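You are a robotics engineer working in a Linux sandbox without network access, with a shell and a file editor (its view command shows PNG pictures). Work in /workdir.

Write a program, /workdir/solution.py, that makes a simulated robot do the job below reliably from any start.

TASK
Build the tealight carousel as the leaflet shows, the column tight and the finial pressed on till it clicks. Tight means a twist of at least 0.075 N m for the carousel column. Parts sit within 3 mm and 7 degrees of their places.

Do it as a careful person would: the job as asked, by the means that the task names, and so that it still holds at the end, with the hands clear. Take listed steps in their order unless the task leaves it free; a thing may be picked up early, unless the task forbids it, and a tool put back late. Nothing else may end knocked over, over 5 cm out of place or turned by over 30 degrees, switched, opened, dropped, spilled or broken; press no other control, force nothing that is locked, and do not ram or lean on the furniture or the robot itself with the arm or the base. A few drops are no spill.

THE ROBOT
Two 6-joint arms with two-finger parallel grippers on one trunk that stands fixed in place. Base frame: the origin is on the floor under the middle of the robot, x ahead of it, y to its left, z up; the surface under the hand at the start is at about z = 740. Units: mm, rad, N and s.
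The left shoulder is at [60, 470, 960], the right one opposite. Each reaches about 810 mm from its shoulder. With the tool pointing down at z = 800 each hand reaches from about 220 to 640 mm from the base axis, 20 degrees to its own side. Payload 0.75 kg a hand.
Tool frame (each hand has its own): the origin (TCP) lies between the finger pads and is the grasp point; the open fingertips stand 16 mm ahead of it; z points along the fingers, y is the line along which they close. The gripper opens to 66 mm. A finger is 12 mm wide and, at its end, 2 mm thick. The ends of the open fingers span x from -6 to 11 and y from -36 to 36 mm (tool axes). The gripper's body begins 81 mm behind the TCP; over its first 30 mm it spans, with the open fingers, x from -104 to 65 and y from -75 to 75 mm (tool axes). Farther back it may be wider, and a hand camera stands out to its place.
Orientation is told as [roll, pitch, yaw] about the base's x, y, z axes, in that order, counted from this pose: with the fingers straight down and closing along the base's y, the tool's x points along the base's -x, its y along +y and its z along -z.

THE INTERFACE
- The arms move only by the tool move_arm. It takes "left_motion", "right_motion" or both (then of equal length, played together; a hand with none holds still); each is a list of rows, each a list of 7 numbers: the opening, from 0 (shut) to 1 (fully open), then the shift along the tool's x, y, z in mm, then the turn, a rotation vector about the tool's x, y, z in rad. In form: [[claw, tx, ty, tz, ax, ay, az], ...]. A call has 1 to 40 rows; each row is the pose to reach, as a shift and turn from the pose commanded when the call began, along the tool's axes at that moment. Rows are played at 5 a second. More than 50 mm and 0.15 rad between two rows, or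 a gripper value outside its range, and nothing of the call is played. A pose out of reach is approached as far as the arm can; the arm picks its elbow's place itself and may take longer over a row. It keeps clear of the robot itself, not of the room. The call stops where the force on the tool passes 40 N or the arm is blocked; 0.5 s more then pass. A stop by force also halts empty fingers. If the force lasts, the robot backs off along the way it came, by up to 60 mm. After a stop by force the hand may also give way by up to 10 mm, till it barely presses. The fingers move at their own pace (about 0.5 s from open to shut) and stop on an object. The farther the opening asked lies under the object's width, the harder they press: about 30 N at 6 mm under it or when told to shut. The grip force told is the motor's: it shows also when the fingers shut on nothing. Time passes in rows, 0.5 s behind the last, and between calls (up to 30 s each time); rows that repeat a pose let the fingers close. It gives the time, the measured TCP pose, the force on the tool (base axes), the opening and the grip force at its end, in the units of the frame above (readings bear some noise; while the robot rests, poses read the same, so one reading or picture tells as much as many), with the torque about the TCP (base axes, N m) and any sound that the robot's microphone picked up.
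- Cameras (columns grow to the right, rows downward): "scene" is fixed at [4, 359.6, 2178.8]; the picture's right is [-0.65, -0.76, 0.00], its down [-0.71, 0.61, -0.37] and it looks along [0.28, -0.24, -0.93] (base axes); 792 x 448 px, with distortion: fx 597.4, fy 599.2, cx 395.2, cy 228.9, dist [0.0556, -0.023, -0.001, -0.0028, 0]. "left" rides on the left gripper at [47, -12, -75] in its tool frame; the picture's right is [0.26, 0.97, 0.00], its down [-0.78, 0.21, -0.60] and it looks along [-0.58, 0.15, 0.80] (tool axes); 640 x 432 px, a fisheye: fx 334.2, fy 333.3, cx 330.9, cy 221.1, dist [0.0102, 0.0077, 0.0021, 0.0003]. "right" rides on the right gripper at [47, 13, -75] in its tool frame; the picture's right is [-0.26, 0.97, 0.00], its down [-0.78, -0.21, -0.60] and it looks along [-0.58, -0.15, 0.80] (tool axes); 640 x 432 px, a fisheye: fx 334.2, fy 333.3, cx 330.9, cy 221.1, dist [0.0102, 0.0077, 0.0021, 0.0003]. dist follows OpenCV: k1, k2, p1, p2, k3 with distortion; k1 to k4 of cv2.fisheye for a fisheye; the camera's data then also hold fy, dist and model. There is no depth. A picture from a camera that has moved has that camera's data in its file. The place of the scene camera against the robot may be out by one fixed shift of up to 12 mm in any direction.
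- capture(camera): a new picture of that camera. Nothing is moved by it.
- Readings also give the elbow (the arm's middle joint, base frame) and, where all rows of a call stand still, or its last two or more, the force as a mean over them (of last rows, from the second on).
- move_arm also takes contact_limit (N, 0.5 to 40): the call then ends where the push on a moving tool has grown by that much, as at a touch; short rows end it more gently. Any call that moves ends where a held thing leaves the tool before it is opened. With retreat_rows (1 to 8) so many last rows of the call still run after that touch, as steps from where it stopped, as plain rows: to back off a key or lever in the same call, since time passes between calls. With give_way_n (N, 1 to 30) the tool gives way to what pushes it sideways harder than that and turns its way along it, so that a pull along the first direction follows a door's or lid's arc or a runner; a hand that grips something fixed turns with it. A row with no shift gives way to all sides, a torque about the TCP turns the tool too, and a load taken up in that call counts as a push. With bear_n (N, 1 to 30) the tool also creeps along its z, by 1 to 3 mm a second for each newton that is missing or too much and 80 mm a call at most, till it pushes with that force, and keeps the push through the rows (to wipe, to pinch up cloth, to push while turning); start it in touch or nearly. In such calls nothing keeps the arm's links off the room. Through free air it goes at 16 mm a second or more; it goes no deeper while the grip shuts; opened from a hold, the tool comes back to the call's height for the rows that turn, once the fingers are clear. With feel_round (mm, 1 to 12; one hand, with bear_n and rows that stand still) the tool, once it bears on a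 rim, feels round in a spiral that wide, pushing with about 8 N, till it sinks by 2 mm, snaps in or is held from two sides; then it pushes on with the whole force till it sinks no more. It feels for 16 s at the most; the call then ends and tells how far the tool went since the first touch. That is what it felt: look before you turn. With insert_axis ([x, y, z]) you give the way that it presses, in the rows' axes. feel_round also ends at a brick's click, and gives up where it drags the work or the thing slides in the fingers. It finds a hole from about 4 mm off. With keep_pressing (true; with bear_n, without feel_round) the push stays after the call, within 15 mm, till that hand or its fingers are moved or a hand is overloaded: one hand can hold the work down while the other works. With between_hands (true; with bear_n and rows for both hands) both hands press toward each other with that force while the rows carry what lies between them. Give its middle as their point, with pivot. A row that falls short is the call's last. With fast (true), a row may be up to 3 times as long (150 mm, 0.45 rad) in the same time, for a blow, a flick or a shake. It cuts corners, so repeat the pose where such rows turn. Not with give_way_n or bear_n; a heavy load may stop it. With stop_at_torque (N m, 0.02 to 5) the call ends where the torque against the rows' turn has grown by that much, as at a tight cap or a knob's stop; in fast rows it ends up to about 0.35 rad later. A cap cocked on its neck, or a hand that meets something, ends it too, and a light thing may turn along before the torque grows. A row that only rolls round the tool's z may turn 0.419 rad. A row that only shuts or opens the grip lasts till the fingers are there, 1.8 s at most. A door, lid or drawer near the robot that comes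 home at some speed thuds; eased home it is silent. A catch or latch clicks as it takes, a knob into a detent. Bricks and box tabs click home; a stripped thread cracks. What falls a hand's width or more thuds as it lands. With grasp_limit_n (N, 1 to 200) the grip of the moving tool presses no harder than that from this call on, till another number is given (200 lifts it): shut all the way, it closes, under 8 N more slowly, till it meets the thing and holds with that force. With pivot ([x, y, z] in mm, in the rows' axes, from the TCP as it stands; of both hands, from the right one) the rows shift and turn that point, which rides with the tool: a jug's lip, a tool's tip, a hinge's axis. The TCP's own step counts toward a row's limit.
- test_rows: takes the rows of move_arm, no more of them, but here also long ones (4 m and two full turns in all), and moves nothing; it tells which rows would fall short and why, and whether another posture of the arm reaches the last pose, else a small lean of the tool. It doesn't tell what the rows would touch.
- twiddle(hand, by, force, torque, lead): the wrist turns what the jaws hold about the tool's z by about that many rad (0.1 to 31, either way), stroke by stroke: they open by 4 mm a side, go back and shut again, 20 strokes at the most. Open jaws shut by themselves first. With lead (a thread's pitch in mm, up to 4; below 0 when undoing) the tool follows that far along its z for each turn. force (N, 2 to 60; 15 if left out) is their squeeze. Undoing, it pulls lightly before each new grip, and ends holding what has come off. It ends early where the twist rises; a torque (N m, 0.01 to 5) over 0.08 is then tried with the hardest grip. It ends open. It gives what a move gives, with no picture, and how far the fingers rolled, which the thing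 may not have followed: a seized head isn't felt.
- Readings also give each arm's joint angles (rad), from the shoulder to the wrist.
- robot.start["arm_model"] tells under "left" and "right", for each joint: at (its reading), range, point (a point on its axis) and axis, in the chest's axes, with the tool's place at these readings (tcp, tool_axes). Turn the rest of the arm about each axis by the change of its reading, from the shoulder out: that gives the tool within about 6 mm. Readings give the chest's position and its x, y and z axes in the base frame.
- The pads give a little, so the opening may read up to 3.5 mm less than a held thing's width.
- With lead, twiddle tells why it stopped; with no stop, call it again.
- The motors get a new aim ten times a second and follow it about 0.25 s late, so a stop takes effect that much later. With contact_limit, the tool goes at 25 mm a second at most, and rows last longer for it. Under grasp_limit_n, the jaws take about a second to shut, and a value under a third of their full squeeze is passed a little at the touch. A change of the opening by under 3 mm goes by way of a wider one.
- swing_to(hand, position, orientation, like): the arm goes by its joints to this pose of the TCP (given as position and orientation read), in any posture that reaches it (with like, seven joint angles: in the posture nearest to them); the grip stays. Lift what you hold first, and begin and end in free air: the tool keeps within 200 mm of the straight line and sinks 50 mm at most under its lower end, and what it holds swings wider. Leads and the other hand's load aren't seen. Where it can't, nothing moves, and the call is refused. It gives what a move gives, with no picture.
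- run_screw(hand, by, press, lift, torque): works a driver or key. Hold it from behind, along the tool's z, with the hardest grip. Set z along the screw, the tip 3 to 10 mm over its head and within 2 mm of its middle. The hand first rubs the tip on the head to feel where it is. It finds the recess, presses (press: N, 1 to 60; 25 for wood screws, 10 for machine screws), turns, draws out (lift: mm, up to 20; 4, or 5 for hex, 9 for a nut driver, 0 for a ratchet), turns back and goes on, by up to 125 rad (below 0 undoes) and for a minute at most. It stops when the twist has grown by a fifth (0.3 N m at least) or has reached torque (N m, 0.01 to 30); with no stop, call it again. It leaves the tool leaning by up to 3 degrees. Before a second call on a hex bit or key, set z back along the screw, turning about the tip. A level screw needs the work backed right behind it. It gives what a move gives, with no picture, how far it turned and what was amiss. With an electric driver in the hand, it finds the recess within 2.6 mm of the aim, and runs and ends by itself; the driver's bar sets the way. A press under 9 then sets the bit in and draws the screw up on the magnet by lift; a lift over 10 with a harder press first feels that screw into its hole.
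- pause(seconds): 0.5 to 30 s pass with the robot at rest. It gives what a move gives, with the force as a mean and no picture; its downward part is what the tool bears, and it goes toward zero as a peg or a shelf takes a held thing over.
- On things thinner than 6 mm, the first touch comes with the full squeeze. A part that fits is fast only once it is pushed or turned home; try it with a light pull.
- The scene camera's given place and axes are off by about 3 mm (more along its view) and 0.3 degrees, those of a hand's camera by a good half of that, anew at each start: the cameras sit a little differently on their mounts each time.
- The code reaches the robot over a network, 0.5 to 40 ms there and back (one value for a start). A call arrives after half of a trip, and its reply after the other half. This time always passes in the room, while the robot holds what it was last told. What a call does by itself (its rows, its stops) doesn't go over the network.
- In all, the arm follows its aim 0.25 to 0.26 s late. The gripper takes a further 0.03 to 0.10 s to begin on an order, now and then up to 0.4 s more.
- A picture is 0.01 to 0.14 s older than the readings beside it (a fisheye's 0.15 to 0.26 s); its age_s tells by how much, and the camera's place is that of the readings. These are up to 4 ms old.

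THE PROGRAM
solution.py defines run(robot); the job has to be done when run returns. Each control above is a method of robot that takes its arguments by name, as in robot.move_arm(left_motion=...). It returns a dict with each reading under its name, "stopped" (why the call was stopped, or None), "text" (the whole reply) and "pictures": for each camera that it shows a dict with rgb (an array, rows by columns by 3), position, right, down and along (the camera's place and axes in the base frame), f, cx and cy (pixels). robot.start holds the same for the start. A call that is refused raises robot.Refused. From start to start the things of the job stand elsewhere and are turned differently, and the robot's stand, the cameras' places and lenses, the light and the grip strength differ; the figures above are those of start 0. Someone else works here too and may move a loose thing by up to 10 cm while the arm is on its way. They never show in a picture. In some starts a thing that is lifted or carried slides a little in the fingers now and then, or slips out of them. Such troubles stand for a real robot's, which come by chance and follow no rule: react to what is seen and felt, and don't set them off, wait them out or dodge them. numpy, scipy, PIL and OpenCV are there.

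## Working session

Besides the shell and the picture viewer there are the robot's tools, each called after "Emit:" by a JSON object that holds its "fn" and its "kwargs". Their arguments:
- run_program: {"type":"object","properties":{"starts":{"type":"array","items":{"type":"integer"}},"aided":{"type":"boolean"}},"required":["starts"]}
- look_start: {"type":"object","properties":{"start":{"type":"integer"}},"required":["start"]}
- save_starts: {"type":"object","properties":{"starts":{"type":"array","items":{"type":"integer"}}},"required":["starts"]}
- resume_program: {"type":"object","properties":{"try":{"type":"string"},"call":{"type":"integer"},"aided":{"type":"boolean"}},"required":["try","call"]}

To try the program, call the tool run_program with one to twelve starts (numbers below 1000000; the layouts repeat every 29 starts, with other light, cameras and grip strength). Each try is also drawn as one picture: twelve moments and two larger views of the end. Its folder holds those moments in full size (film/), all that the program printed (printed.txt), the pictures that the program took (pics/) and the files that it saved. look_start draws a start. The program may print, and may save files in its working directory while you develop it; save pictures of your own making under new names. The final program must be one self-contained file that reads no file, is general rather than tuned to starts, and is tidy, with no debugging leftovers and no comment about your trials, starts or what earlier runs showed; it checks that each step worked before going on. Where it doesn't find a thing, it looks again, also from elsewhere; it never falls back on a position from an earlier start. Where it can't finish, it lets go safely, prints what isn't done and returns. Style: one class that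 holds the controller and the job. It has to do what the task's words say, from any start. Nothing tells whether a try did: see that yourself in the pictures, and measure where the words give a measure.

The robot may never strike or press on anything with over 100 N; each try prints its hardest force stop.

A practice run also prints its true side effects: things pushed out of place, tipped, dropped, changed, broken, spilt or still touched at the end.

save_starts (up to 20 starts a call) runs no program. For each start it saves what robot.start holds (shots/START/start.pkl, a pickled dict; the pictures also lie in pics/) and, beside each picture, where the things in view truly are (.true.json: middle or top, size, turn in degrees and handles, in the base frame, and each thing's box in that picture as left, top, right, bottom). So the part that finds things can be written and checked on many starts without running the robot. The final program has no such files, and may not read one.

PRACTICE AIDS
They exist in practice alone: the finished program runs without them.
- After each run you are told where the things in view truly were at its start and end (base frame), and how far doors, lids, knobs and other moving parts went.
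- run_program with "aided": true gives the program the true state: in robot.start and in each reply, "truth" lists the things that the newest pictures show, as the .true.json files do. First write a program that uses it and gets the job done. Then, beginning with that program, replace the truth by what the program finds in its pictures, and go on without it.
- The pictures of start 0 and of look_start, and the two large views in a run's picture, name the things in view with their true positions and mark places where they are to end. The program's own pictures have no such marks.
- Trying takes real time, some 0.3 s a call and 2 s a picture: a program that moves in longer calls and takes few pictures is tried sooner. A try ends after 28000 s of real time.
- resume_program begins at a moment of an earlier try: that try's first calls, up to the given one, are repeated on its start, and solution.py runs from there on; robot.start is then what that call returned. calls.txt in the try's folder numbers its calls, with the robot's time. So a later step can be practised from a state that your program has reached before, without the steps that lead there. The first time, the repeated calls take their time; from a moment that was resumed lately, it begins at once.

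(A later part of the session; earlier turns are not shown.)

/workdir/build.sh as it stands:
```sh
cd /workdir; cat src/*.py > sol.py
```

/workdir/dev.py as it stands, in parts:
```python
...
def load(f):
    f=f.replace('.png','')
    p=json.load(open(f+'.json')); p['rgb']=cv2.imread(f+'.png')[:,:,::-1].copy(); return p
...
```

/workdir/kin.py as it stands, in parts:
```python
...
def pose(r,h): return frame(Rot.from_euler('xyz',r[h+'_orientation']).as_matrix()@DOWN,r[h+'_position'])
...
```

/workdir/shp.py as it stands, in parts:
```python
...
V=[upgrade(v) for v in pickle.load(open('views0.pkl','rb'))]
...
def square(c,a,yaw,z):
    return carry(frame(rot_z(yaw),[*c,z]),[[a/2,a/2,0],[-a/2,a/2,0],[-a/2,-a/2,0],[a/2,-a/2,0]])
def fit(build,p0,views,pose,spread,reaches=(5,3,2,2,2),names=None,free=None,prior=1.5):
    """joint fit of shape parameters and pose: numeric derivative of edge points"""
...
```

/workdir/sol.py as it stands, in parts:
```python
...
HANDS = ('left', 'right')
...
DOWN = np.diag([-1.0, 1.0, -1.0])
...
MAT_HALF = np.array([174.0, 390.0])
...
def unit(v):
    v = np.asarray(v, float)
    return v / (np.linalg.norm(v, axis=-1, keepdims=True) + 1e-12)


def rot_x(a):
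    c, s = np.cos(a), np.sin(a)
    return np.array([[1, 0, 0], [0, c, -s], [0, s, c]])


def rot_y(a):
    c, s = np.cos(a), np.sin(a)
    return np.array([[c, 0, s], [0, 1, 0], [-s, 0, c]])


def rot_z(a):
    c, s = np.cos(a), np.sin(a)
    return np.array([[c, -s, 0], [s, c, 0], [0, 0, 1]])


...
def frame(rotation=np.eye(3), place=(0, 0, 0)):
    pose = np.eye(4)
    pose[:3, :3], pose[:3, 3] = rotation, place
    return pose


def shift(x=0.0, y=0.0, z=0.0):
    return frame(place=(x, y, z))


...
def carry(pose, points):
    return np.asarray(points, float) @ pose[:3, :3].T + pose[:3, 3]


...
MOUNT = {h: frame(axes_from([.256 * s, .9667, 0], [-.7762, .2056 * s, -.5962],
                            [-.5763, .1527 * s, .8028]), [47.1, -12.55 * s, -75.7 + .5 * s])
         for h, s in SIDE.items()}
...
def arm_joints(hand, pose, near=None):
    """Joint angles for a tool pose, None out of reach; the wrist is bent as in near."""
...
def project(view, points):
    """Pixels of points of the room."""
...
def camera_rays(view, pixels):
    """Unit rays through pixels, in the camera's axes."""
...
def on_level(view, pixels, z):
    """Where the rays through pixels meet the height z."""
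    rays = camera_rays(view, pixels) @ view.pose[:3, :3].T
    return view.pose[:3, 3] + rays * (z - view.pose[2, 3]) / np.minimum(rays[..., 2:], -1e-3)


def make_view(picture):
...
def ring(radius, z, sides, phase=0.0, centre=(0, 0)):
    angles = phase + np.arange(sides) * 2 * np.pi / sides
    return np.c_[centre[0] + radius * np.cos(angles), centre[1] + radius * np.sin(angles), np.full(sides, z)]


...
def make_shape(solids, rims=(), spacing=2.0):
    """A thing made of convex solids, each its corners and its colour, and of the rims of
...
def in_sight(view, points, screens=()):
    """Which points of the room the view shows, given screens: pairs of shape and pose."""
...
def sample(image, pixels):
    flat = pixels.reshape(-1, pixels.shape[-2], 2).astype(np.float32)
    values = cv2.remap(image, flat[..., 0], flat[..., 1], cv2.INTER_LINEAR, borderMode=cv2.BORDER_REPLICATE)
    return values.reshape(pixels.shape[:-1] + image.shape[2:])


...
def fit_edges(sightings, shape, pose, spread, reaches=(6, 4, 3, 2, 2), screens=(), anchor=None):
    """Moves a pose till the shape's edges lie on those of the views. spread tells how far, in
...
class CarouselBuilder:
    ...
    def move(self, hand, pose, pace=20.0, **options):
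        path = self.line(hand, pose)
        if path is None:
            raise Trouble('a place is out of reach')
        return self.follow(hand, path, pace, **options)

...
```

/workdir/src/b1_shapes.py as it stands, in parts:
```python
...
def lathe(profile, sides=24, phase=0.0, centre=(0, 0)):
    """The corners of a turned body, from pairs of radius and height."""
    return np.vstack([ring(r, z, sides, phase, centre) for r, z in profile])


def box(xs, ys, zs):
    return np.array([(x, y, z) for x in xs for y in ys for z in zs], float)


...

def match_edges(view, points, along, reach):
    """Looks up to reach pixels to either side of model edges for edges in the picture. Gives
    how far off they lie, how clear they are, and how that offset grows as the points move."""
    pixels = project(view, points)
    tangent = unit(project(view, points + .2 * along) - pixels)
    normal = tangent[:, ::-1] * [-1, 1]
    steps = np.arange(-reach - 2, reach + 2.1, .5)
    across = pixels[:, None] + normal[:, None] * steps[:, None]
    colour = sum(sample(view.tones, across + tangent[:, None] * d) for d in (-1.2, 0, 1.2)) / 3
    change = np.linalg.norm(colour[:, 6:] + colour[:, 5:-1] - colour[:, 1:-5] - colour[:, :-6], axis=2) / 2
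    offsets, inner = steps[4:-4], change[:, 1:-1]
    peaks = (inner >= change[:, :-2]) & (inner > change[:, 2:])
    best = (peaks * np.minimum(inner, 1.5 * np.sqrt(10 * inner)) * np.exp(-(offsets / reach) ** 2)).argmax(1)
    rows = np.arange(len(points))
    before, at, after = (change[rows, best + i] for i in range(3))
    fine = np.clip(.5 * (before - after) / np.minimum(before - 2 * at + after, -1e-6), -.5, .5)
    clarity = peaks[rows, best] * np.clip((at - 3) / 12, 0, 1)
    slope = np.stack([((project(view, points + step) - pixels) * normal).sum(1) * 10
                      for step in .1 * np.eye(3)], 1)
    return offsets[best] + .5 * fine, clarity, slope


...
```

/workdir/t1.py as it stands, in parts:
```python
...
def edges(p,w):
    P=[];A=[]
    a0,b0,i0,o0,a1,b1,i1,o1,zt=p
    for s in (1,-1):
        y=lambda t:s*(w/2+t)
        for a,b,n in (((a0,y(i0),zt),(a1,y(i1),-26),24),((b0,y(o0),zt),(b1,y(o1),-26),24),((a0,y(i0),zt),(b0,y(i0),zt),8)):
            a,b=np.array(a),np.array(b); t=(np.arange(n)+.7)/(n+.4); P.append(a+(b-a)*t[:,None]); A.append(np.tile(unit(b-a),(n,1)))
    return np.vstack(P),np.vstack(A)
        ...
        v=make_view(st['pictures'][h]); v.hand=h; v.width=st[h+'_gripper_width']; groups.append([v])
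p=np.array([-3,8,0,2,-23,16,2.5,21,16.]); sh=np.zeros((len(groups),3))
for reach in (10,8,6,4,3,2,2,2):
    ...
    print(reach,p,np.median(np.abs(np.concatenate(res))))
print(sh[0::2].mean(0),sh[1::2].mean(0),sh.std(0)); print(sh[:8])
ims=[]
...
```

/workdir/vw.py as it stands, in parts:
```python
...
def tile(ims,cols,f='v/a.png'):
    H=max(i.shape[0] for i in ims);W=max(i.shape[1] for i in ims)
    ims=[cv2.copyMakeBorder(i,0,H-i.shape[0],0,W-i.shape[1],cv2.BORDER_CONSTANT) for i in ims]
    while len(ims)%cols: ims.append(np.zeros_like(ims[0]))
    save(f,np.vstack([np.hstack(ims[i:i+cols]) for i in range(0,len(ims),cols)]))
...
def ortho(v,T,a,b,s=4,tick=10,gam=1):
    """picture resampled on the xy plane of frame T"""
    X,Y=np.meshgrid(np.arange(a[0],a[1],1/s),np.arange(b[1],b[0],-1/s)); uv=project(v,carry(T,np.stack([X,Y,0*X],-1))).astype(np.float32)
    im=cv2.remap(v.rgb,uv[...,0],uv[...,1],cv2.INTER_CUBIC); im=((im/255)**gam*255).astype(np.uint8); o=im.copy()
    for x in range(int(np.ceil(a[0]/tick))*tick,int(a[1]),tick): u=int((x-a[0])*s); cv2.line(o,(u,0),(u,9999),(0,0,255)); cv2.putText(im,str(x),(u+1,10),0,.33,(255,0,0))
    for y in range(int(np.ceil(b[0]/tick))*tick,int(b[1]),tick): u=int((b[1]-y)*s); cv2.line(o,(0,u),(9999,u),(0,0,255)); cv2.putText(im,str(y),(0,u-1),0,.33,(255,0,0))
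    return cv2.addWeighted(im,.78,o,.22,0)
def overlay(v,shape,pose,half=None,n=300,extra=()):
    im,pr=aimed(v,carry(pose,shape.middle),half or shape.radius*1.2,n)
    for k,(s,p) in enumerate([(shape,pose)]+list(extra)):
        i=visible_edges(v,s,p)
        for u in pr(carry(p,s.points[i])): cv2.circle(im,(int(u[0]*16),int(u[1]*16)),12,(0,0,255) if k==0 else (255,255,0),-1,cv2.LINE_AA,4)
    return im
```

View /workdir/v/a.png

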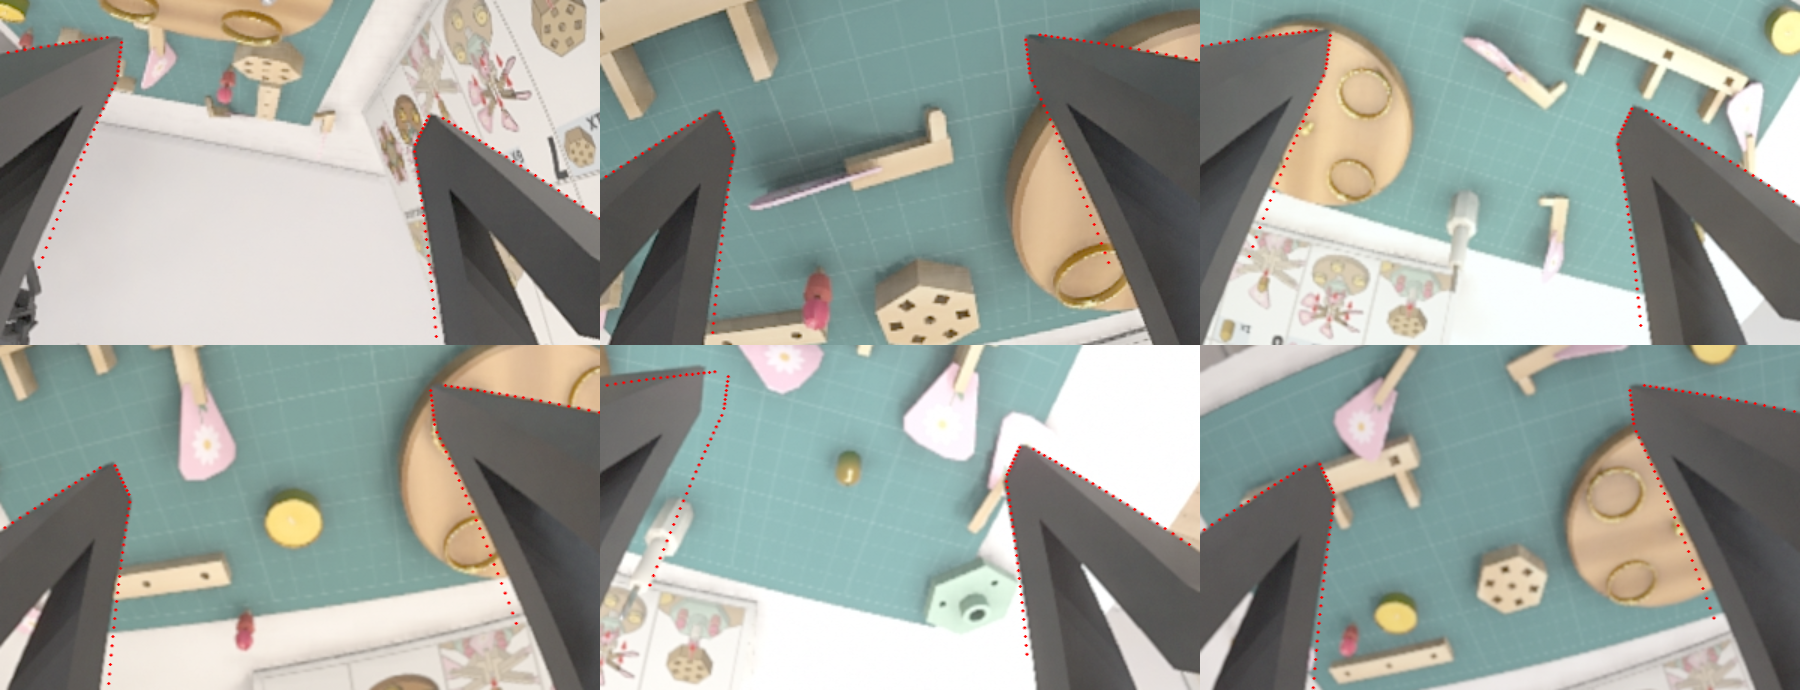

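```bash
cd /workdir && cat > t2.py <<'E'
exec(open('t1.py').read().split('p=np.array([-3')[0])
def dark_edge(view,points,along,inside,reach):
    pixels=project(view,points); tangent=unit(project(view,points+.2*along)-pixels); normal=tangent[:,::-1]*[-1,1]
    normal*=np.sign(((pixels-project(view,inside))*normal).sum(1))[:,None]
    steps=np.arange(-reach-2,reach+2.1,.5)
    light=np.log(sample(view.rgb.max(2).astype(np.float32),pixels[:,None]+normal[:,None]*steps[:,None])+10)
    ch=(light[:,4:]-light[:,:-4])/np.exp(light[:,:-4]/2)*8; best=ch[:,1:-1].argmax(1)+1; r=np.arange(len(points))
    lin=np.exp(light); ch2=lin[:,4:]-lin[:,:-4]
    lo,hi=lin[r,np.maximum(best-2,0)],lin[r,np.minimum(best+6,len(steps)-1)]
    seg=np.stack([lin[r,np.clip(best-2+k,0,len(steps)-1)] for k in range(9)],1)
    off=steps[np.minimum(best+6,len(steps)-1)]-(((seg-lo[:,None])/(hi-lo+1e-3)[:,None]).clip(0,1).sum(1)-.5)*.5
    slope=np.stack([((project(view,points+s)-pixels)*normal).sum(1)*10 for s in .1*np.eye(3)],1)
    return off,np.clip(np.log(hi/lo)*2,0,1),slope
p=np.array([-1,8.3,0,2.2,-23,17,3,19.5,16.]); sh=np.zeros((len(groups),3))
for reach in (20,15,10,6,4,3,3,3):
    N=9+3*len(groups); H=np.zeros((N,N)); g=np.zeros(N); res=[]
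    for k,G in enumerate(groups):
        for v in G:
            v.pose=shift(*sh[k])@MOUNT[v.hand]
            P,A=edges(p,v.width); ins=np.array([[3,s*(v.width/2+3),5] for s in (1,-1) for _ in range(56)]); off,cl,sl=dark_edge(v,P,A,ins,reach)
            J=np.zeros((len(P),N))
            for j in range(9):
                pp=p.copy(); pp[j]+=1; J[:,j]=((edges(pp,v.width)[0]-P)*sl).sum(1)
            J[:,9+3*k:12+3*k]=-sl
            w=cl/(1+(off/(reach/2))**2)**2; H+=J.T*w@J; g+=J.T*w@off; res.append(off[cl>.5])
    K=np.r_[[1/9]*8,1e4,[1/4]*(N-9)]; x=np.r_[np.zeros(9),sh.ravel()]
    st=np.linalg.solve(H+np.diag(K),g-K*x); p+=st[:9]; sh+=st[9:].reshape(-1,3)
    print(reach,p,np.median(np.abs(np.concatenate(res))))
exec('print(sh[0::2]'+open('t1.py').read().split('print(sh[0::2]')[1])
E
python3 t2.py
```

```text
20 [ -1.19   8.46   0.38   1.93 -16.26  16.84   4.65  19.93  16.  ] 4.624037325382233
15 [ -1.62   8.28   0.58   2.34 -17.1   16.8    4.93  19.97  16.  ] 0.5176724195480347
10 [ -1.67   8.29   0.5    2.65 -16.66  16.83   4.63  20.18  16.  ] 0.2832982540130615
6 [ -1.17   8.67   0.17   2.41 -15.85  17.22   4.13  19.91  16.  ] 0.20424044132232666
4 [ -0.98   8.82   0.05   2.32 -15.6   17.38   3.97  19.78  16.  ] 0.19004392623901367
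3 [ -0.96   8.83   0.04   2.34 -15.59  17.4    3.97  19.77  16.  ] 0.18700599670410156
3 [ -0.95   8.83   0.04   2.33 -15.59  17.39   3.96  19.77  16.  ] 0.18585491180419922
3 [ -0.95   8.83   0.04   2.34 -15.59  17.4    3.96  19.77  16.  ] 0.18499398231506348
[-0.3   0.58  0.47] [ 0.3  -0.1   0.41] [1.62 1.25 1.77]
[[ 1.57 -0.28 -1.76]
 [ 1.4  -0.7  -1.27]
 [ 0.38 -1.29 -3.39]
 [ 1.09 -0.74  2.71]
 [-1.34  3.49 -0.87]
 [ 1.79 -1.04  0.99]
 [-2.22  1.    0.41]
 [-0.36  0.02  0.15]]
```

View /workdir/v/a.png

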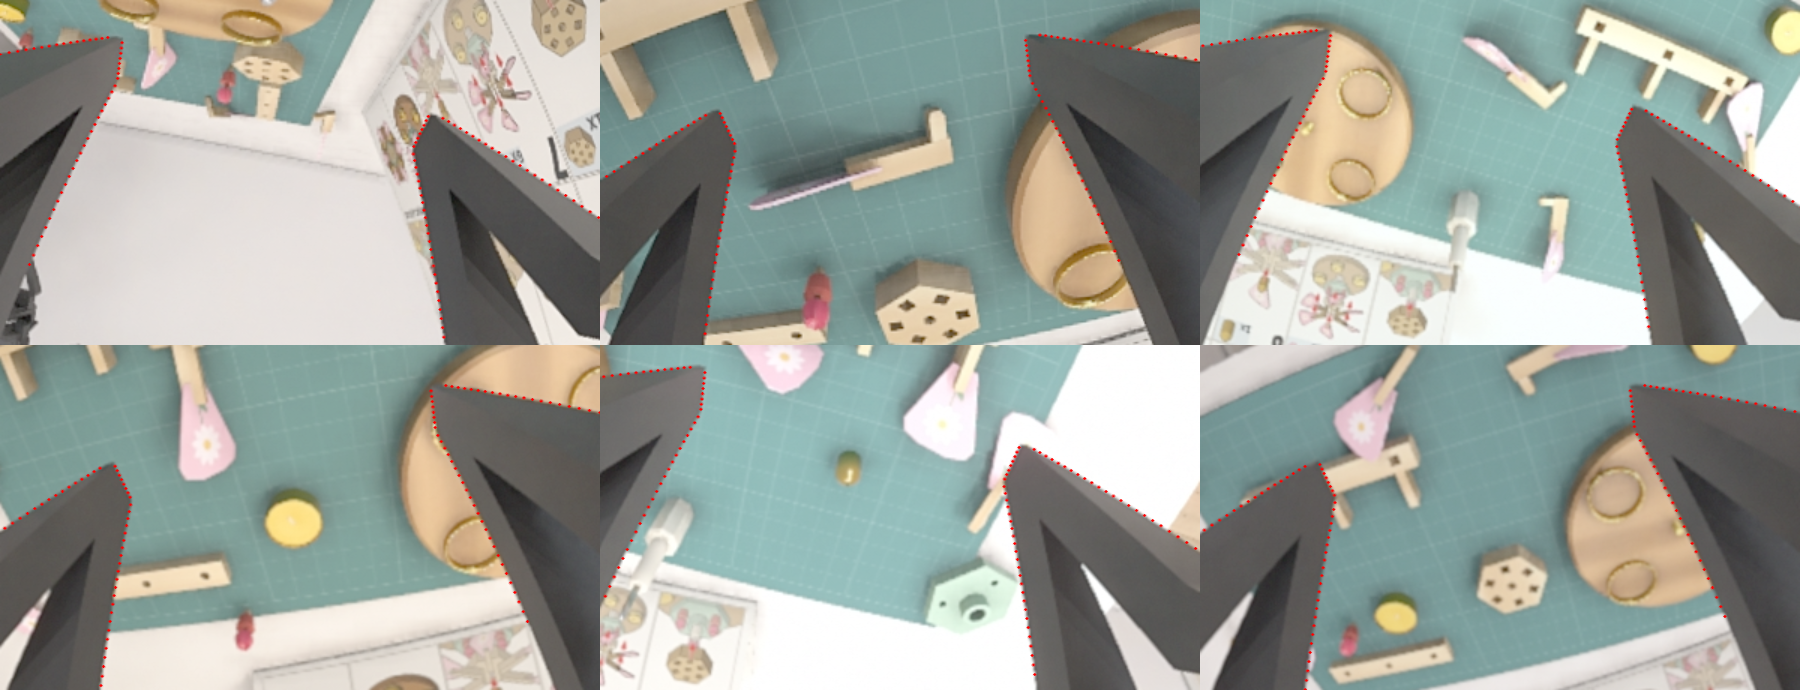

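```bash
cd /workdir
cat > t1.py <<'E'
from shp import *
flat=[3,3,.01,1e-4,1e-4,.1]
def rack(p):
    a,l,h,r1,rw,rh,st,ho=p
    return make_shape([(box((-a/2,a/2),(-l/2,l/2),(0,h)),0)]+[(box((a/2,r1),(k*st-rw/2,k*st+rw/2),(0,rh)),0) for k in (-1,0,1)],[square((0,k*st),ho,0,h) for k in (-1,0,1)],2)
A=[v for v in V if v.on_grid and v.tag not in('settle','claw','grip')]
ims=[]
for y in (-255,255):
    vs=[v for v in A if in_sight(v,np.array([[365,y,760.]]))[0] and np.linalg.norm(v.pose[:3,3]-[365,y,760])<260]
    s,T,p=fit(rack,[20,152,18,40,8,18,60,7.6],vs,frame(np.eye(3),[365,y,748]),flat,names='a l h r1 rw rh st ho'.split(),reaches=(8,6,4,3,2,2))
    ims+=[overlay(v,s,T,n=450) for v in vs[::len(vs)//2][:2]]
def tr(p):
    a,l,h,st,ho=p
    return make_shape([(box((-a/2,a/2),(-l/2,l/2),(0,h)),0)],[ring(ho/2,h,12,0,(0,k*st)) for k in (-1,0,1)],2)
vs=[v for v in A if in_sight(v,np.array([[575,-290,760.]]))[0] and np.linalg.norm(v.pose[:3,3]-[575,-290,760])<300]
s=tr([20,130,14,50,7])
best=max((fit_edges(vs,s,frame(np.eye(3),[x,y,748]),flat,(10,8,6,4,3,2)) for x in (570,580) for y in (-300,-290,-280)),key=lambda r:r[1])
s,T,p=fit(tr,[20,130,14,50,7],vs,best[0],flat,names='a l h st ho'.split(),reaches=(12,10,8,8,6,4,3,2,2),prior=5)
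ims+=[overlay(v,s,T,n=450) for v in vs[::len(vs)//4][:4]]
tile(ims,4)
tile([V[i].rgb for i in (82,83,84,85,86,93,97,4,5)],3,'v/b.png')
E
python3 t1.py
```

```text
pose [ 364.47 -254.78  748.05] [-0.   -0.   -0.01] agree 0.74 5666
   a=19.81(0.05) l=149.77(0.14) h=17.90(0.03) r1=40.83(0.07) rw=6.90(0.07) rh=17.79(0.04) st=60.00(0.04) ho=7.90(0.11)
pose [364.45 255.17 748.05] [-0.   -0.   -0.01] agree 0.67 6811
   a=19.86(0.03) l=149.71(0.10) h=17.83(0.03) r1=40.84(0.06) rw=6.85(0.06) rh=17.77(0.04) st=59.95(0.03) ho=7.93(0.11)
pose [ 569.36 -289.82  748.02] [ 0.   -0.   -0.01] agree 0.69 3144
   a=21.99(0.06) l=127.89(0.12) h=11.96(0.04) st=48.00(0.12) ho=7.12(0.13)
```

View /workdir/v/a.png

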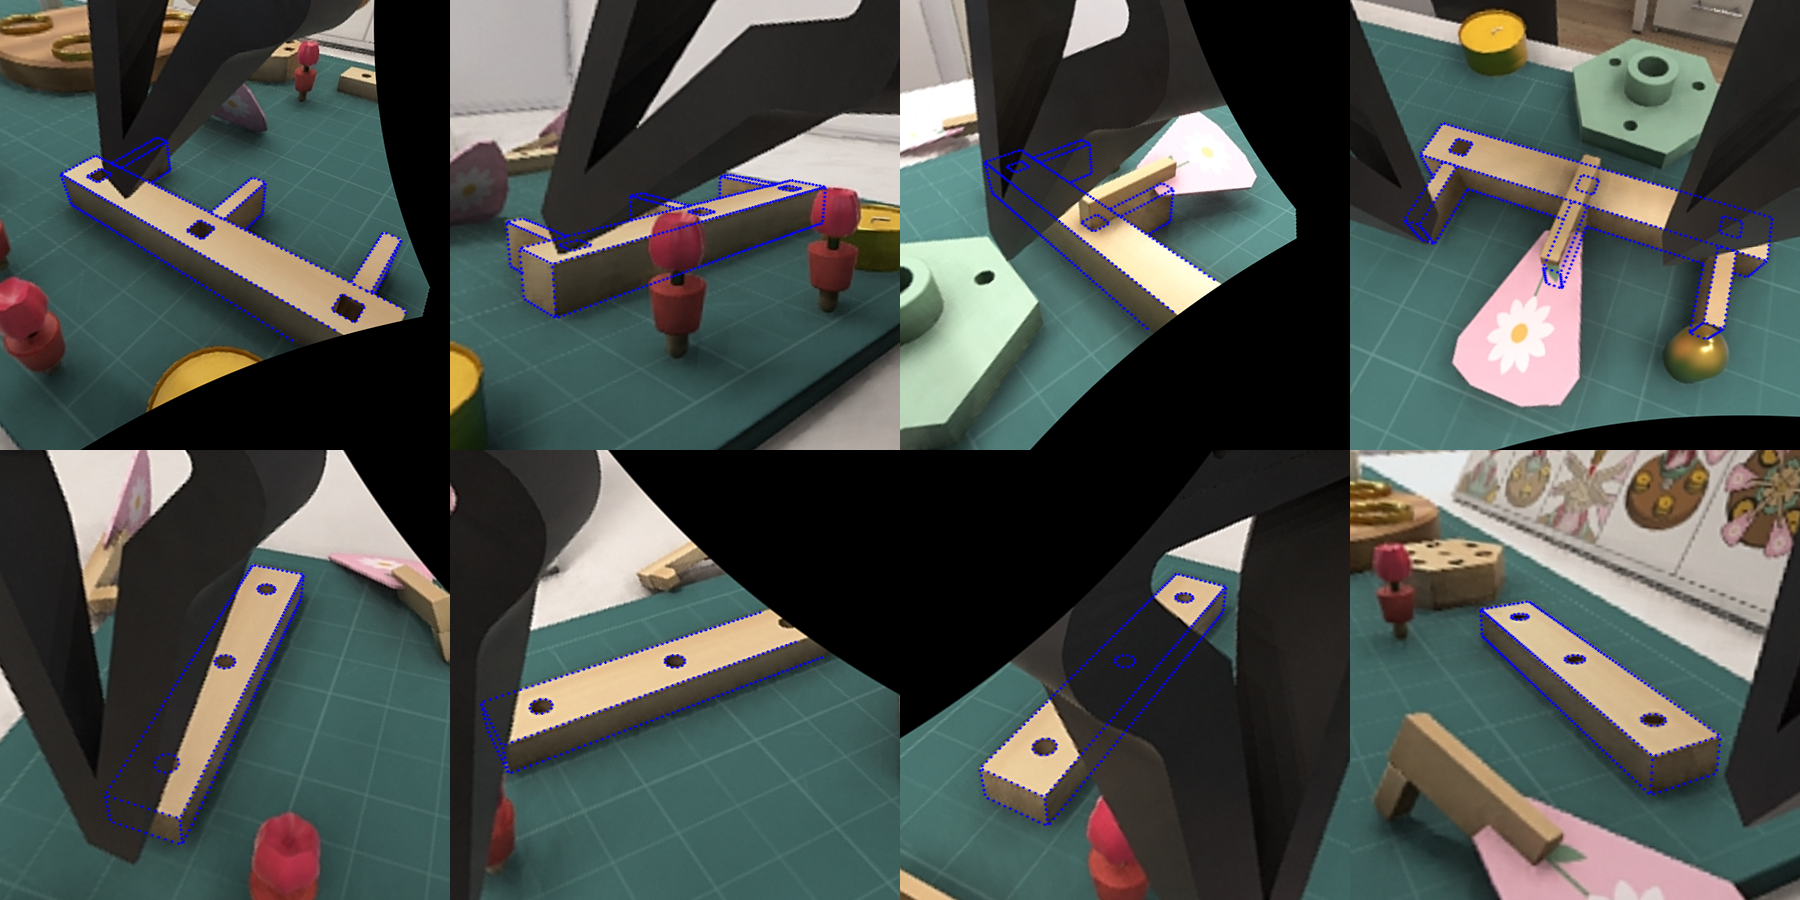

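View /workdir/v/b.png

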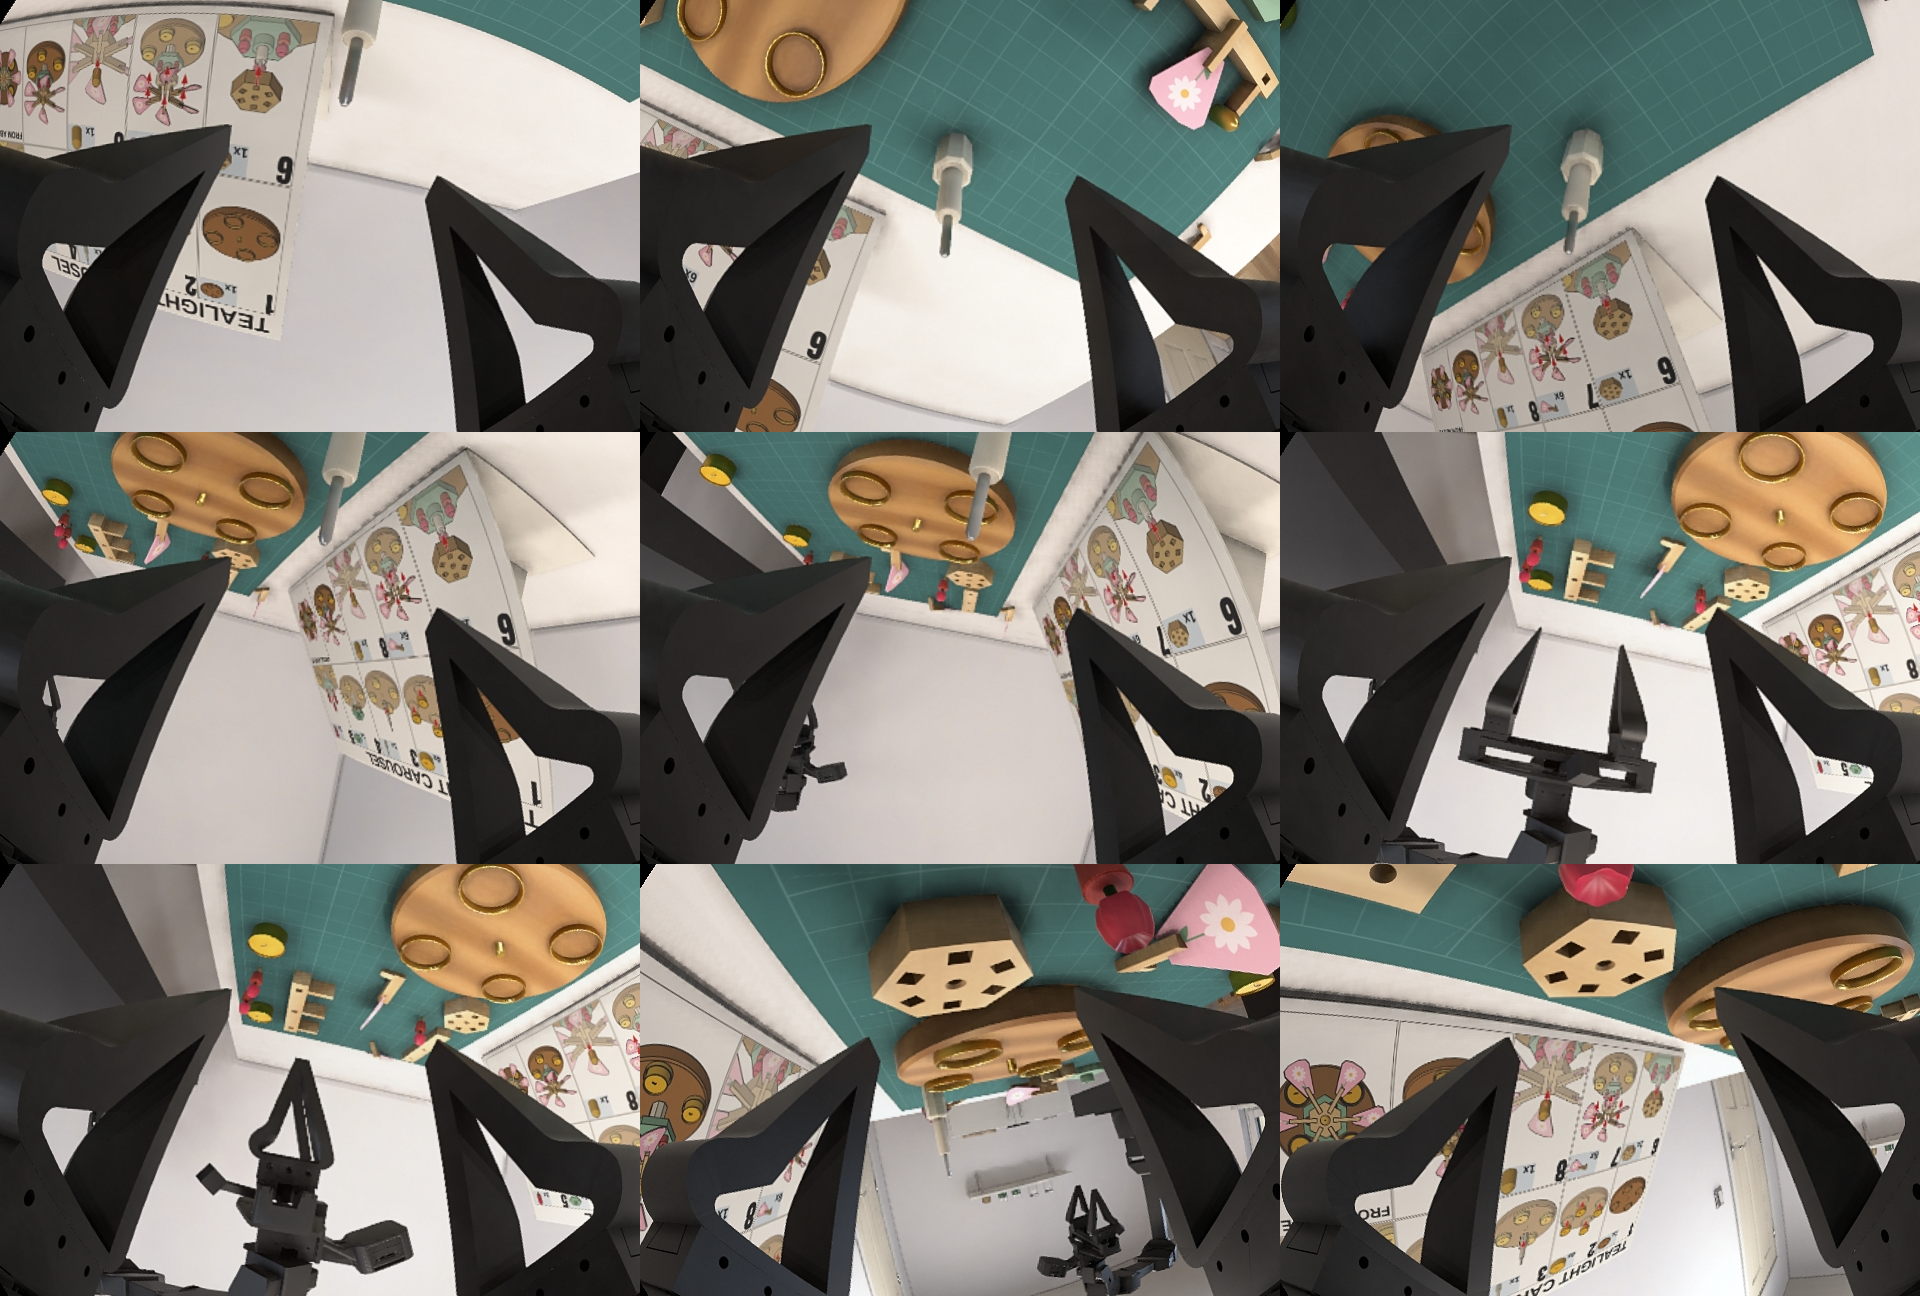

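```bash
cd /workdir && cat > t1.py <<'E'
from shp import *
def tri(obs):
    A=np.zeros((3,3)); b=np.zeros(3)
    for i,uv in obs:
        r=V[i].pose[:3,:3]@camera_rays(V[i],np.array(uv,float)); M=np.eye(3)-np.outer(r,r); A+=M; b+=M@V[i].pose[:3,3]
    return np.linalg.solve(A,b)
print(tri([(84,(353,230)),(83,(245,210)),(85,(466,17)),(82,(334,12))]), on_level(V[85],np.array([288,158.]),742))
print(tri([(82,(280,339)),(85,(552,385))]))
print(tri([(85,(338,321)),(5,(0,0))][:1]+[(93,(0,0))][:0]+[(38,(0,0))][:0]+[(85,(338,321))]) if 0 else '')
ims=[]
T=frame(np.c_[[0,-1,0],unit([.27,0,1]),np.cross([0,-1,0],unit([.27,0,1]))],[660,0,742])
sc=make_view(pickle.load(open('shots/0/start.pkl','rb'))['pictures']['scene'])
tile([ortho(v,T,(-260,260),(-20,330),1.6,50) for v in (sc,V[85],V[5],V[38])],2)
E
python3 t1.py
```

```text
[661.62 129.64 738.85] [ 680.79 -298.25  742.  ]
[795.2  138.14 992.77]
```

View /workdir/v/a.png

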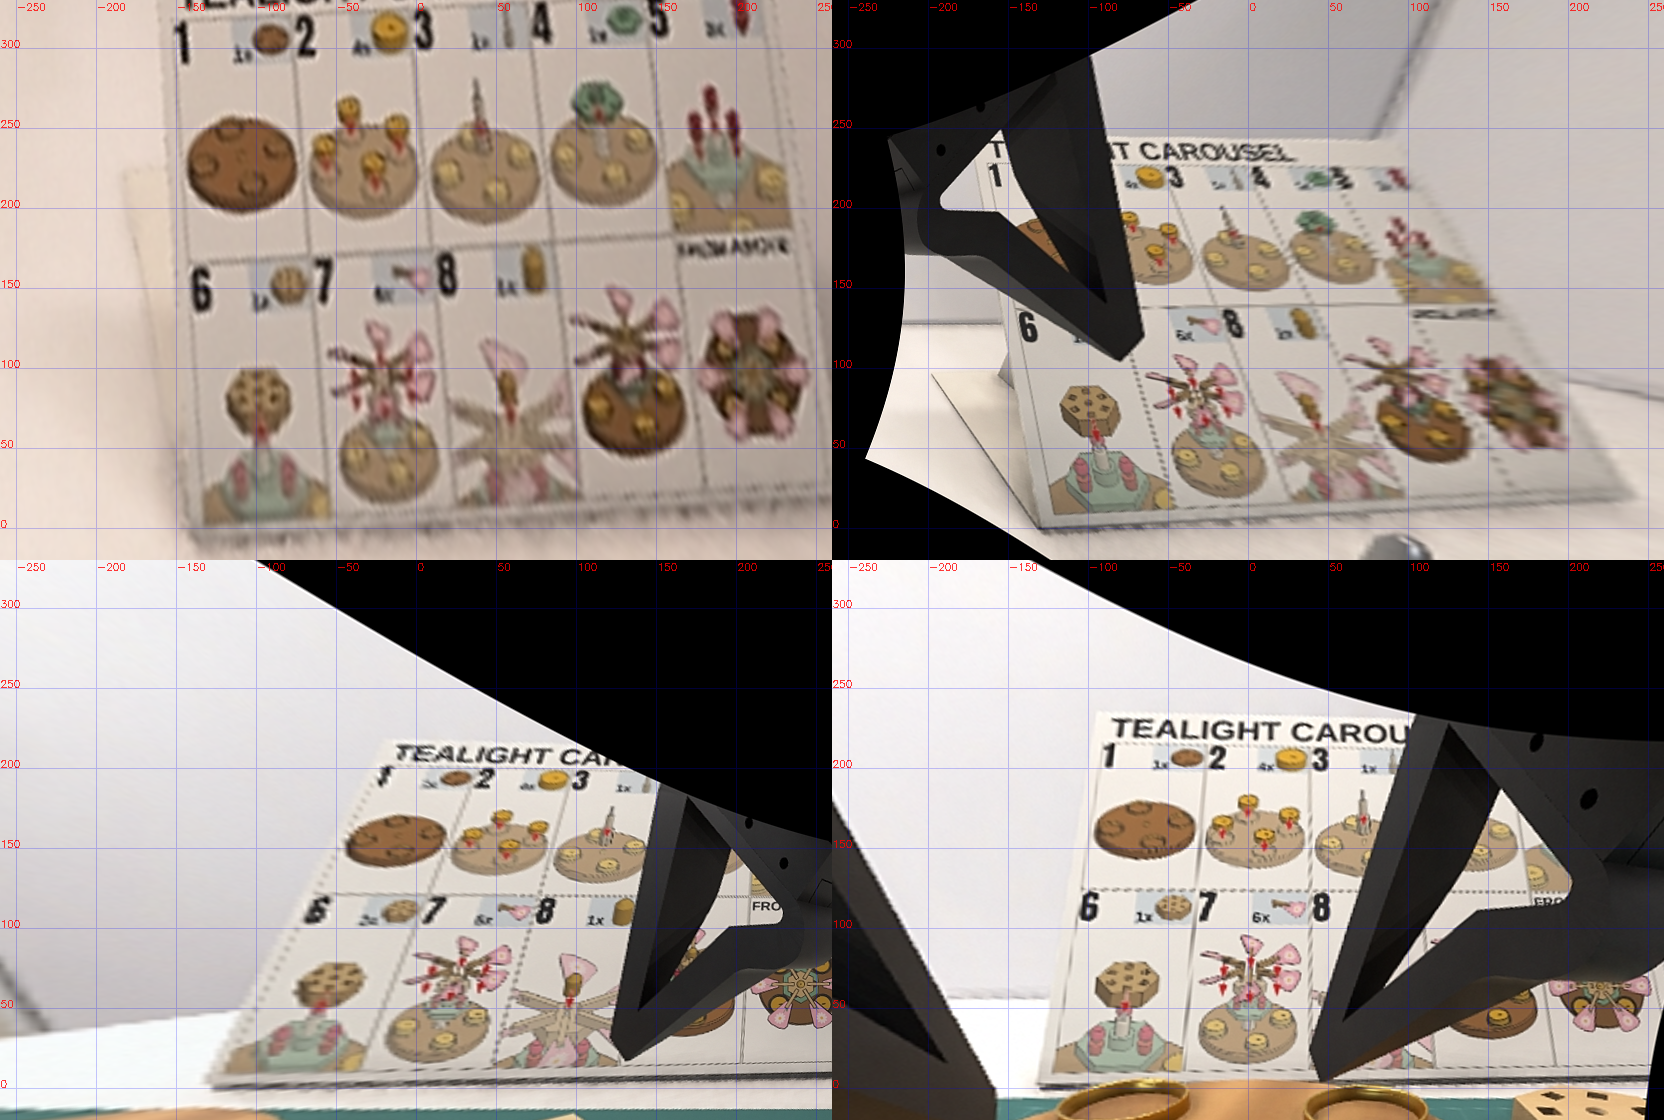

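```bash
cd /workdir
cat > src/b2_parts.py <<'E'


# ---------------------------------------------------------- the kit and the hand
ANY, WOOD, PINK, RED, YELLOW, MINT, WHITE, BRASS, TEAL, BLACK = range(10)
BASE_TOP, RING_TOP, STUD_TOP = 22.0, 27.0, 33.0
RINGS = ring(64, BASE_TOP, 4, np.pi / 4)
DECK_HOLES = ring(27, 12, 3)
HUB_HOLES = ring(19, 20, 6)
FOOT_TOP, SHAFT_TOP, PIN_TOP = 42.0, 90.0, 120.0


def prism(across_flats, height, sides):
    radius = across_flats / 2 / np.cos(np.pi / sides)
    return lathe([(radius, 0), (radius, height)], sides, np.pi / sides)


def square_hole(centre, yaw, side):
    return ring(side / 2 ** .5, centre[2], 4, yaw + np.pi / 4, centre)


BLADE = carry(frame(rot_x(.49), [0, 0, 7]), [(x, side * y, z) for side in (-1, 1) for z in (-.7, .7)
                                             for x, y in ((28, 8), (74, 25), (82, 22), (86, 10))])
SHAPES = {
    'base': make_shape(
        [(lathe([(90, 0), (90, 19), (87, BASE_TOP)], 48), WOOD), (lathe([(3.8, BASE_TOP), (3.8, 32.5)], 12), ANY)],
        [ring(21.8, RING_TOP, 32, 0, centre) for centre in RINGS], 3),
    'tealight': make_shape([(lathe([(18.9, 0), (18.9, 15.5)], 32), ANY), (lathe([(17, 15), (17, 15.7)], 8), YELLOW)]),
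    'column': make_shape([(prism(25, 41.3, 8), WHITE), (lathe([(7, 41), (7, SHAFT_TOP)]), WHITE),
                          (lathe([(2.45, SHAFT_TOP), (2.45, 118.6), (1.5, 119.6)], 12), ANY)]),
    'deck': make_shape([(prism(73.8, 12, 6), MINT), (lathe([(12.4, 12), (12.4, 26)]), MINT)],
                       [ring(3.5, 12, 12, 0, centre) for centre in DECK_HOLES] + [ring(7.6, 26, 16)]),
    'tulip': make_shape([(lathe([(2, 0), (2.95, 1), (2.95, 9)], 12), ANY), (lathe([(5.9, 9), (7.5, 20.8)]), RED),
                         (lathe([(1.7, 20.8), (1.7, 27)], 8), ANY),
                         (lathe([(6, 27), (7.5, 32), (5.2, 39)]), RED)], spacing=1.5),
    'hub': make_shape([(prism(53.9, 20, 6), WOOD)],
                      [square_hole(centre, k * np.pi / 3, 7.6) for k, centre in enumerate(HUB_HOLES)]
                      + [ring(4, 20, 16)]),
    'vane': make_shape([(box((-4.9, 41.8), (-3.35, 3.35), (0, 12.8)), WOOD),
                        (np.vstack([box((-3.4, 3.4), (-3.35, 3.35), (-12.8, 0)),
                                    box((-2.6, 2.6), (-2.6, 2.6), (-13.9,))]), WOOD), (BLADE, PINK)]),
    'finial': make_shape([(lathe([(8.4, 0), (8.4, 21), (5.2, 25.7), (.8, 28.5)]), BRASS)], spacing=1.5),
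    'vane rack': make_shape([(box((-10, 10), (-75, 75), (0, 18)), WOOD)]
                            + [(box((10, 41), (y - 3.5, y + 3.5), (0, 18)), WOOD) for y in (-60, 0, 60)], spacing=3),
    'tulip rack': make_shape([(box((-11, 11), (-64, 64), (0, 12)), WOOD)], spacing=3),
}

# The finger on the tool's +y side, as it is when the hand is shut.
FINGER = np.vstack([box((-1.5, 9), (0, 2.3), (16,)), box((-23, 18), (3, 20), (-26,)),
                    box((-33, 28), (3, 33), (-48,)), box((-27, 20), (3, 33), (-72,))])
# The stretches of its outline that its own camera sees against the room.
FINGER_OUTLINE = np.array([[(-.95, .04, 16), (-15.6, 3.96, -26)], [(8.83, 2.34, 16), (17.4, 19.8, -26)],
                           [(-.95, .04, 16), (8.83, .04, 16)]])
FINGERS = {side: make_shape([(FINGER * [1, side, 1], BLACK)]) for side in (1, -1)}
E
cat > src/b3_sight.py <<'E'


# ---------------------------------------------------------------------- sight
def mount_from_fingers(views, hand):
    """Where a camera truly sits on its hand, by the outline of the dark fingers in its views."""
    share = ((np.arange(20) + .7) / 20.4)[:, None, None]
    stretch = FINGER_OUTLINE[:, 1] - FINGER_OUTLINE[:, 0]
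    outline = (FINGER_OUTLINE[:, 0] + stretch * share).reshape(-1, 3)
    along = np.tile(unit(stretch), (len(share), 1))
    offset = np.zeros(3)
    for reach in (20, 15, 10, 6, 4, 3, 3):
        information, pull = np.eye(3) / 4, -offset / 4
        for view, side in ((view, side) for view in views for side in (1, -1)):
            camera = Record(**{**vars(view), 'pose': shift(*offset) @ MOUNT[hand]})
            points = (outline + [0, view.width / 2, 0]) * [1, side, 1]
            pixels, normal, slope = edge_frames(camera, points, along * [1, side, 1])
            inside = project(camera, [3, side * (view.width / 2 + 3), 5])
            outward = np.sign(((pixels - inside) * normal).sum(1))[:, None]
            steps = np.arange(-reach - 3, reach + 3.1, .5)
            light = 10 + sample(view.rgb.max(2).astype(np.float32),
                                pixels[:, None] + (normal * outward)[:, None] * steps[:, None])
            start = (np.log(light[:, 6:-2] / light[:, 2:-6]) / np.sqrt(light[:, 2:-6])).argmax(1)
            rise = np.take_along_axis(light, start[:, None] + np.arange(9), 1)
            bright = np.clip((rise - rise[:, :1]) / (rise[:, 8:] - rise[:, :1] + 1e-3), 0, 1).sum(1)
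            miss = steps[start + 8] - (bright - .5) / 2
            weighted = (-slope * outward).T * (np.clip(2 * np.log(rise[:, 8] / rise[:, 0]), 0, 1)
                                               / (1 + (2 * miss / reach) ** 2) ** 2)
            information, pull = information - weighted @ (slope * outward), pull + weighted @ miss
        offset = offset + np.linalg.solve(information, pull)
    return shift(*offset) @ MOUNT[hand]
E
python3 - <<'E'
import re
s=open('/workdir/src/b1_shapes.py').read()
s=s.replace('''def match_edges(view, points, along, reach):
    """Looks up to reach pixels to either side of model edges for edges in the picture. Gives
    how far off they lie, how clear they are, and how that offset grows as the points move."""
    pixels = project(view, points)
    tangent = unit(project(view, points + .2 * along) - pixels)
    normal = tangent[:, ::-1] * [-1, 1]
''','''def edge_frames(view, points, along):
    """The pixels of points on edges, the edges' normals in the picture, and by how many
    pixels an edge moves along its normal for each mm that its point moves."""
    pixels = project(view, points + np.vstack([np.zeros(3), .1 * np.eye(3)])[:, None])
    moves = (pixels[1:] - pixels[0]) * 10
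    normal = unit(np.einsum('ank,na->nk', moves, along))[:, ::-1] * [-1, 1]
    return pixels[0], normal, np.einsum('ank,nk->na', moves, normal)


def match_edges(view, points, along, reach):
    """Looks up to reach pixels to either side of model edges for edges in the picture. Gives
    how far off they lie, how clear they are, and how that offset grows as the points move."""
    pixels, normal, slope = edge_frames(view, points, along)
    tangent = normal[:, ::-1] * [1, -1]
''').replace('''    slope = np.stack([((project(view, points + step) - pixels) * normal).sum(1) * 10
                      for step in .1 * np.eye(3)], 1)
''','')
open('/workdir/src/b1_shapes.py','w').write(s)
E
sh build.sh; cat > t1.py <<'E'
from shp import *
import time
for h in HANDS:
    vs=[v for v in V if v.hand==h and v.width>60]
    for k in range(0,len(vs)-3,9): t=time.time(); print(h,(mount_from_fingers(vs[k:k+3],h)-MOUNT[h])[:3,3],time.time()-t)
# survey choice
h='left'; cam=V[0]
pts=np.array([(x,y,760.) for x in range(250,760,20) for y in range(-40,570,20)])
C=[]
for x in (280,340,400,460,520):
  for y in (90,180,270,360,450):
    for z in (960,1020):
      for yaw in (-2.2,-1.6,-1.1,-.6,0,.6,1.1,1.6):
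        for tilt in (0,.3,.55):
            T=frame(rot_z(yaw)@DOWN@rot_y(tilt),[x,y,z]); q=arm_joints(h,T)
            if q is None or q[2]<.55 or q[2]>2.6 or abs(q[5])>2.4 or abs(q[3])>.9 or q[4]<.5 or q[4]>2.0 or q[1]<-1: continue
            v=Record(**vars(cam)); v.pose=T@MOUNT[h]; v.screens=[(FINGERS[s],T@shift(0,33*s,0)) for s in (1,-1)]
            seen=in_sight(v,pts); r=pts-v.pose[:3,3]; d=np.linalg.norm(r,axis=1)
            mat=(seen&(np.abs(pts[:,:2]-[504,-100])<MAT_HALF).all(1)&(d<450)).sum()
            if mat<50: continue
            C.append(((x,y,z,yaw,tilt),seen*np.minimum(1,(330/d)**2)*np.minimum(1,(-r[:,2]/d/.7)**2),q))
print(len(C)); W=np.array([c[1] for c in C])
def val(S): return (1-np.exp(-S/1.0)).mean(-1)
for n in (5,6):
    S=[]
    for k in range(n): S.append(int(val(W[S].sum(0)+W).argmax()))
    for it in range(4):
        for k in range(n): S[k]=int(val(W[S[:k]+S[k+1:]].sum(0)+W).argmax())
    tot=W[S].sum(0); print(n,val(tot),np.percentile(tot,[1,5,25,50]))
    for s in S: print(C[s][0],C[s][2])
E
python3 t1.py
```

```text
left [ 1.55 -0.29 -1.65] 0.5169599056243896
left [ 1.55 -0.27 -1.66] 0.6932275295257568
left [ 1.56 -0.27 -1.7 ] 0.7028946876525879
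left [ 1.55 -0.27 -1.66] 0.7728097438812256
left [ 1.63 -0.29 -1.82] 0.7910020351409912
right [ 1.38 -0.71 -1.22] 0.8031914234161377
right [ 1.36 -0.72 -1.23] 0.797715425491333
right [ 1.37 -0.72 -1.21] 0.788353681564331
right [ 1.38 -0.71 -1.25] 0.7918896675109863
right [ 1.37 -0.72 -1.19] 0.7937819957733154
right [ 1.36 -0.72 -1.2 ] 0.6933000087738037
762
5 0.8292839400047122 [0.53 0.75 1.45 2.05]
(400, 180, 960, -0.6, 0.3) [-0.69  0.55  1.14 -0.03  1.76 -0.09]
(400, 270, 960, 0, 0.3) [-0.46  0.34  1.48 -0.13  1.6  -0.45]
(520, 450, 1020, -1.6, 0.3) [-0.17  0.37  1.22  0.3   1.59  1.43]
(340, 90, 1020, 0, 0.3) [-0.84  0.56  0.91 -0.23  1.86 -0.89]
(520, 360, 1020, -1.6, 0.3) [-0.35  0.47  1.07  0.29  1.7   1.27]
6 0.8761245013293016 [0.73 1.11 1.7  2.43]
(460, 180, 960, -0.6, 0.3) [-0.62  0.78  0.72 -0.01  1.94 -0.03]
(400, 360, 1020, 0, 0.3) [-0.27  0.19  1.49 -0.08  1.75 -0.27]
(520, 450, 1020, -1.6, 0.3) [-0.17  0.37  1.22  0.3   1.59  1.43]
(340, 90, 1020, 0, 0.3) [-0.84  0.56  0.91 -0.23  1.86 -0.89]
(520, 270, 960, -1.6, 0.3) [-0.51  0.64  0.98  0.27  1.66  1.09]
(340, 360, 1020, -1.6, 0.3) [-0.55 -0.1   1.85  0.26  1.54  1.03]
```

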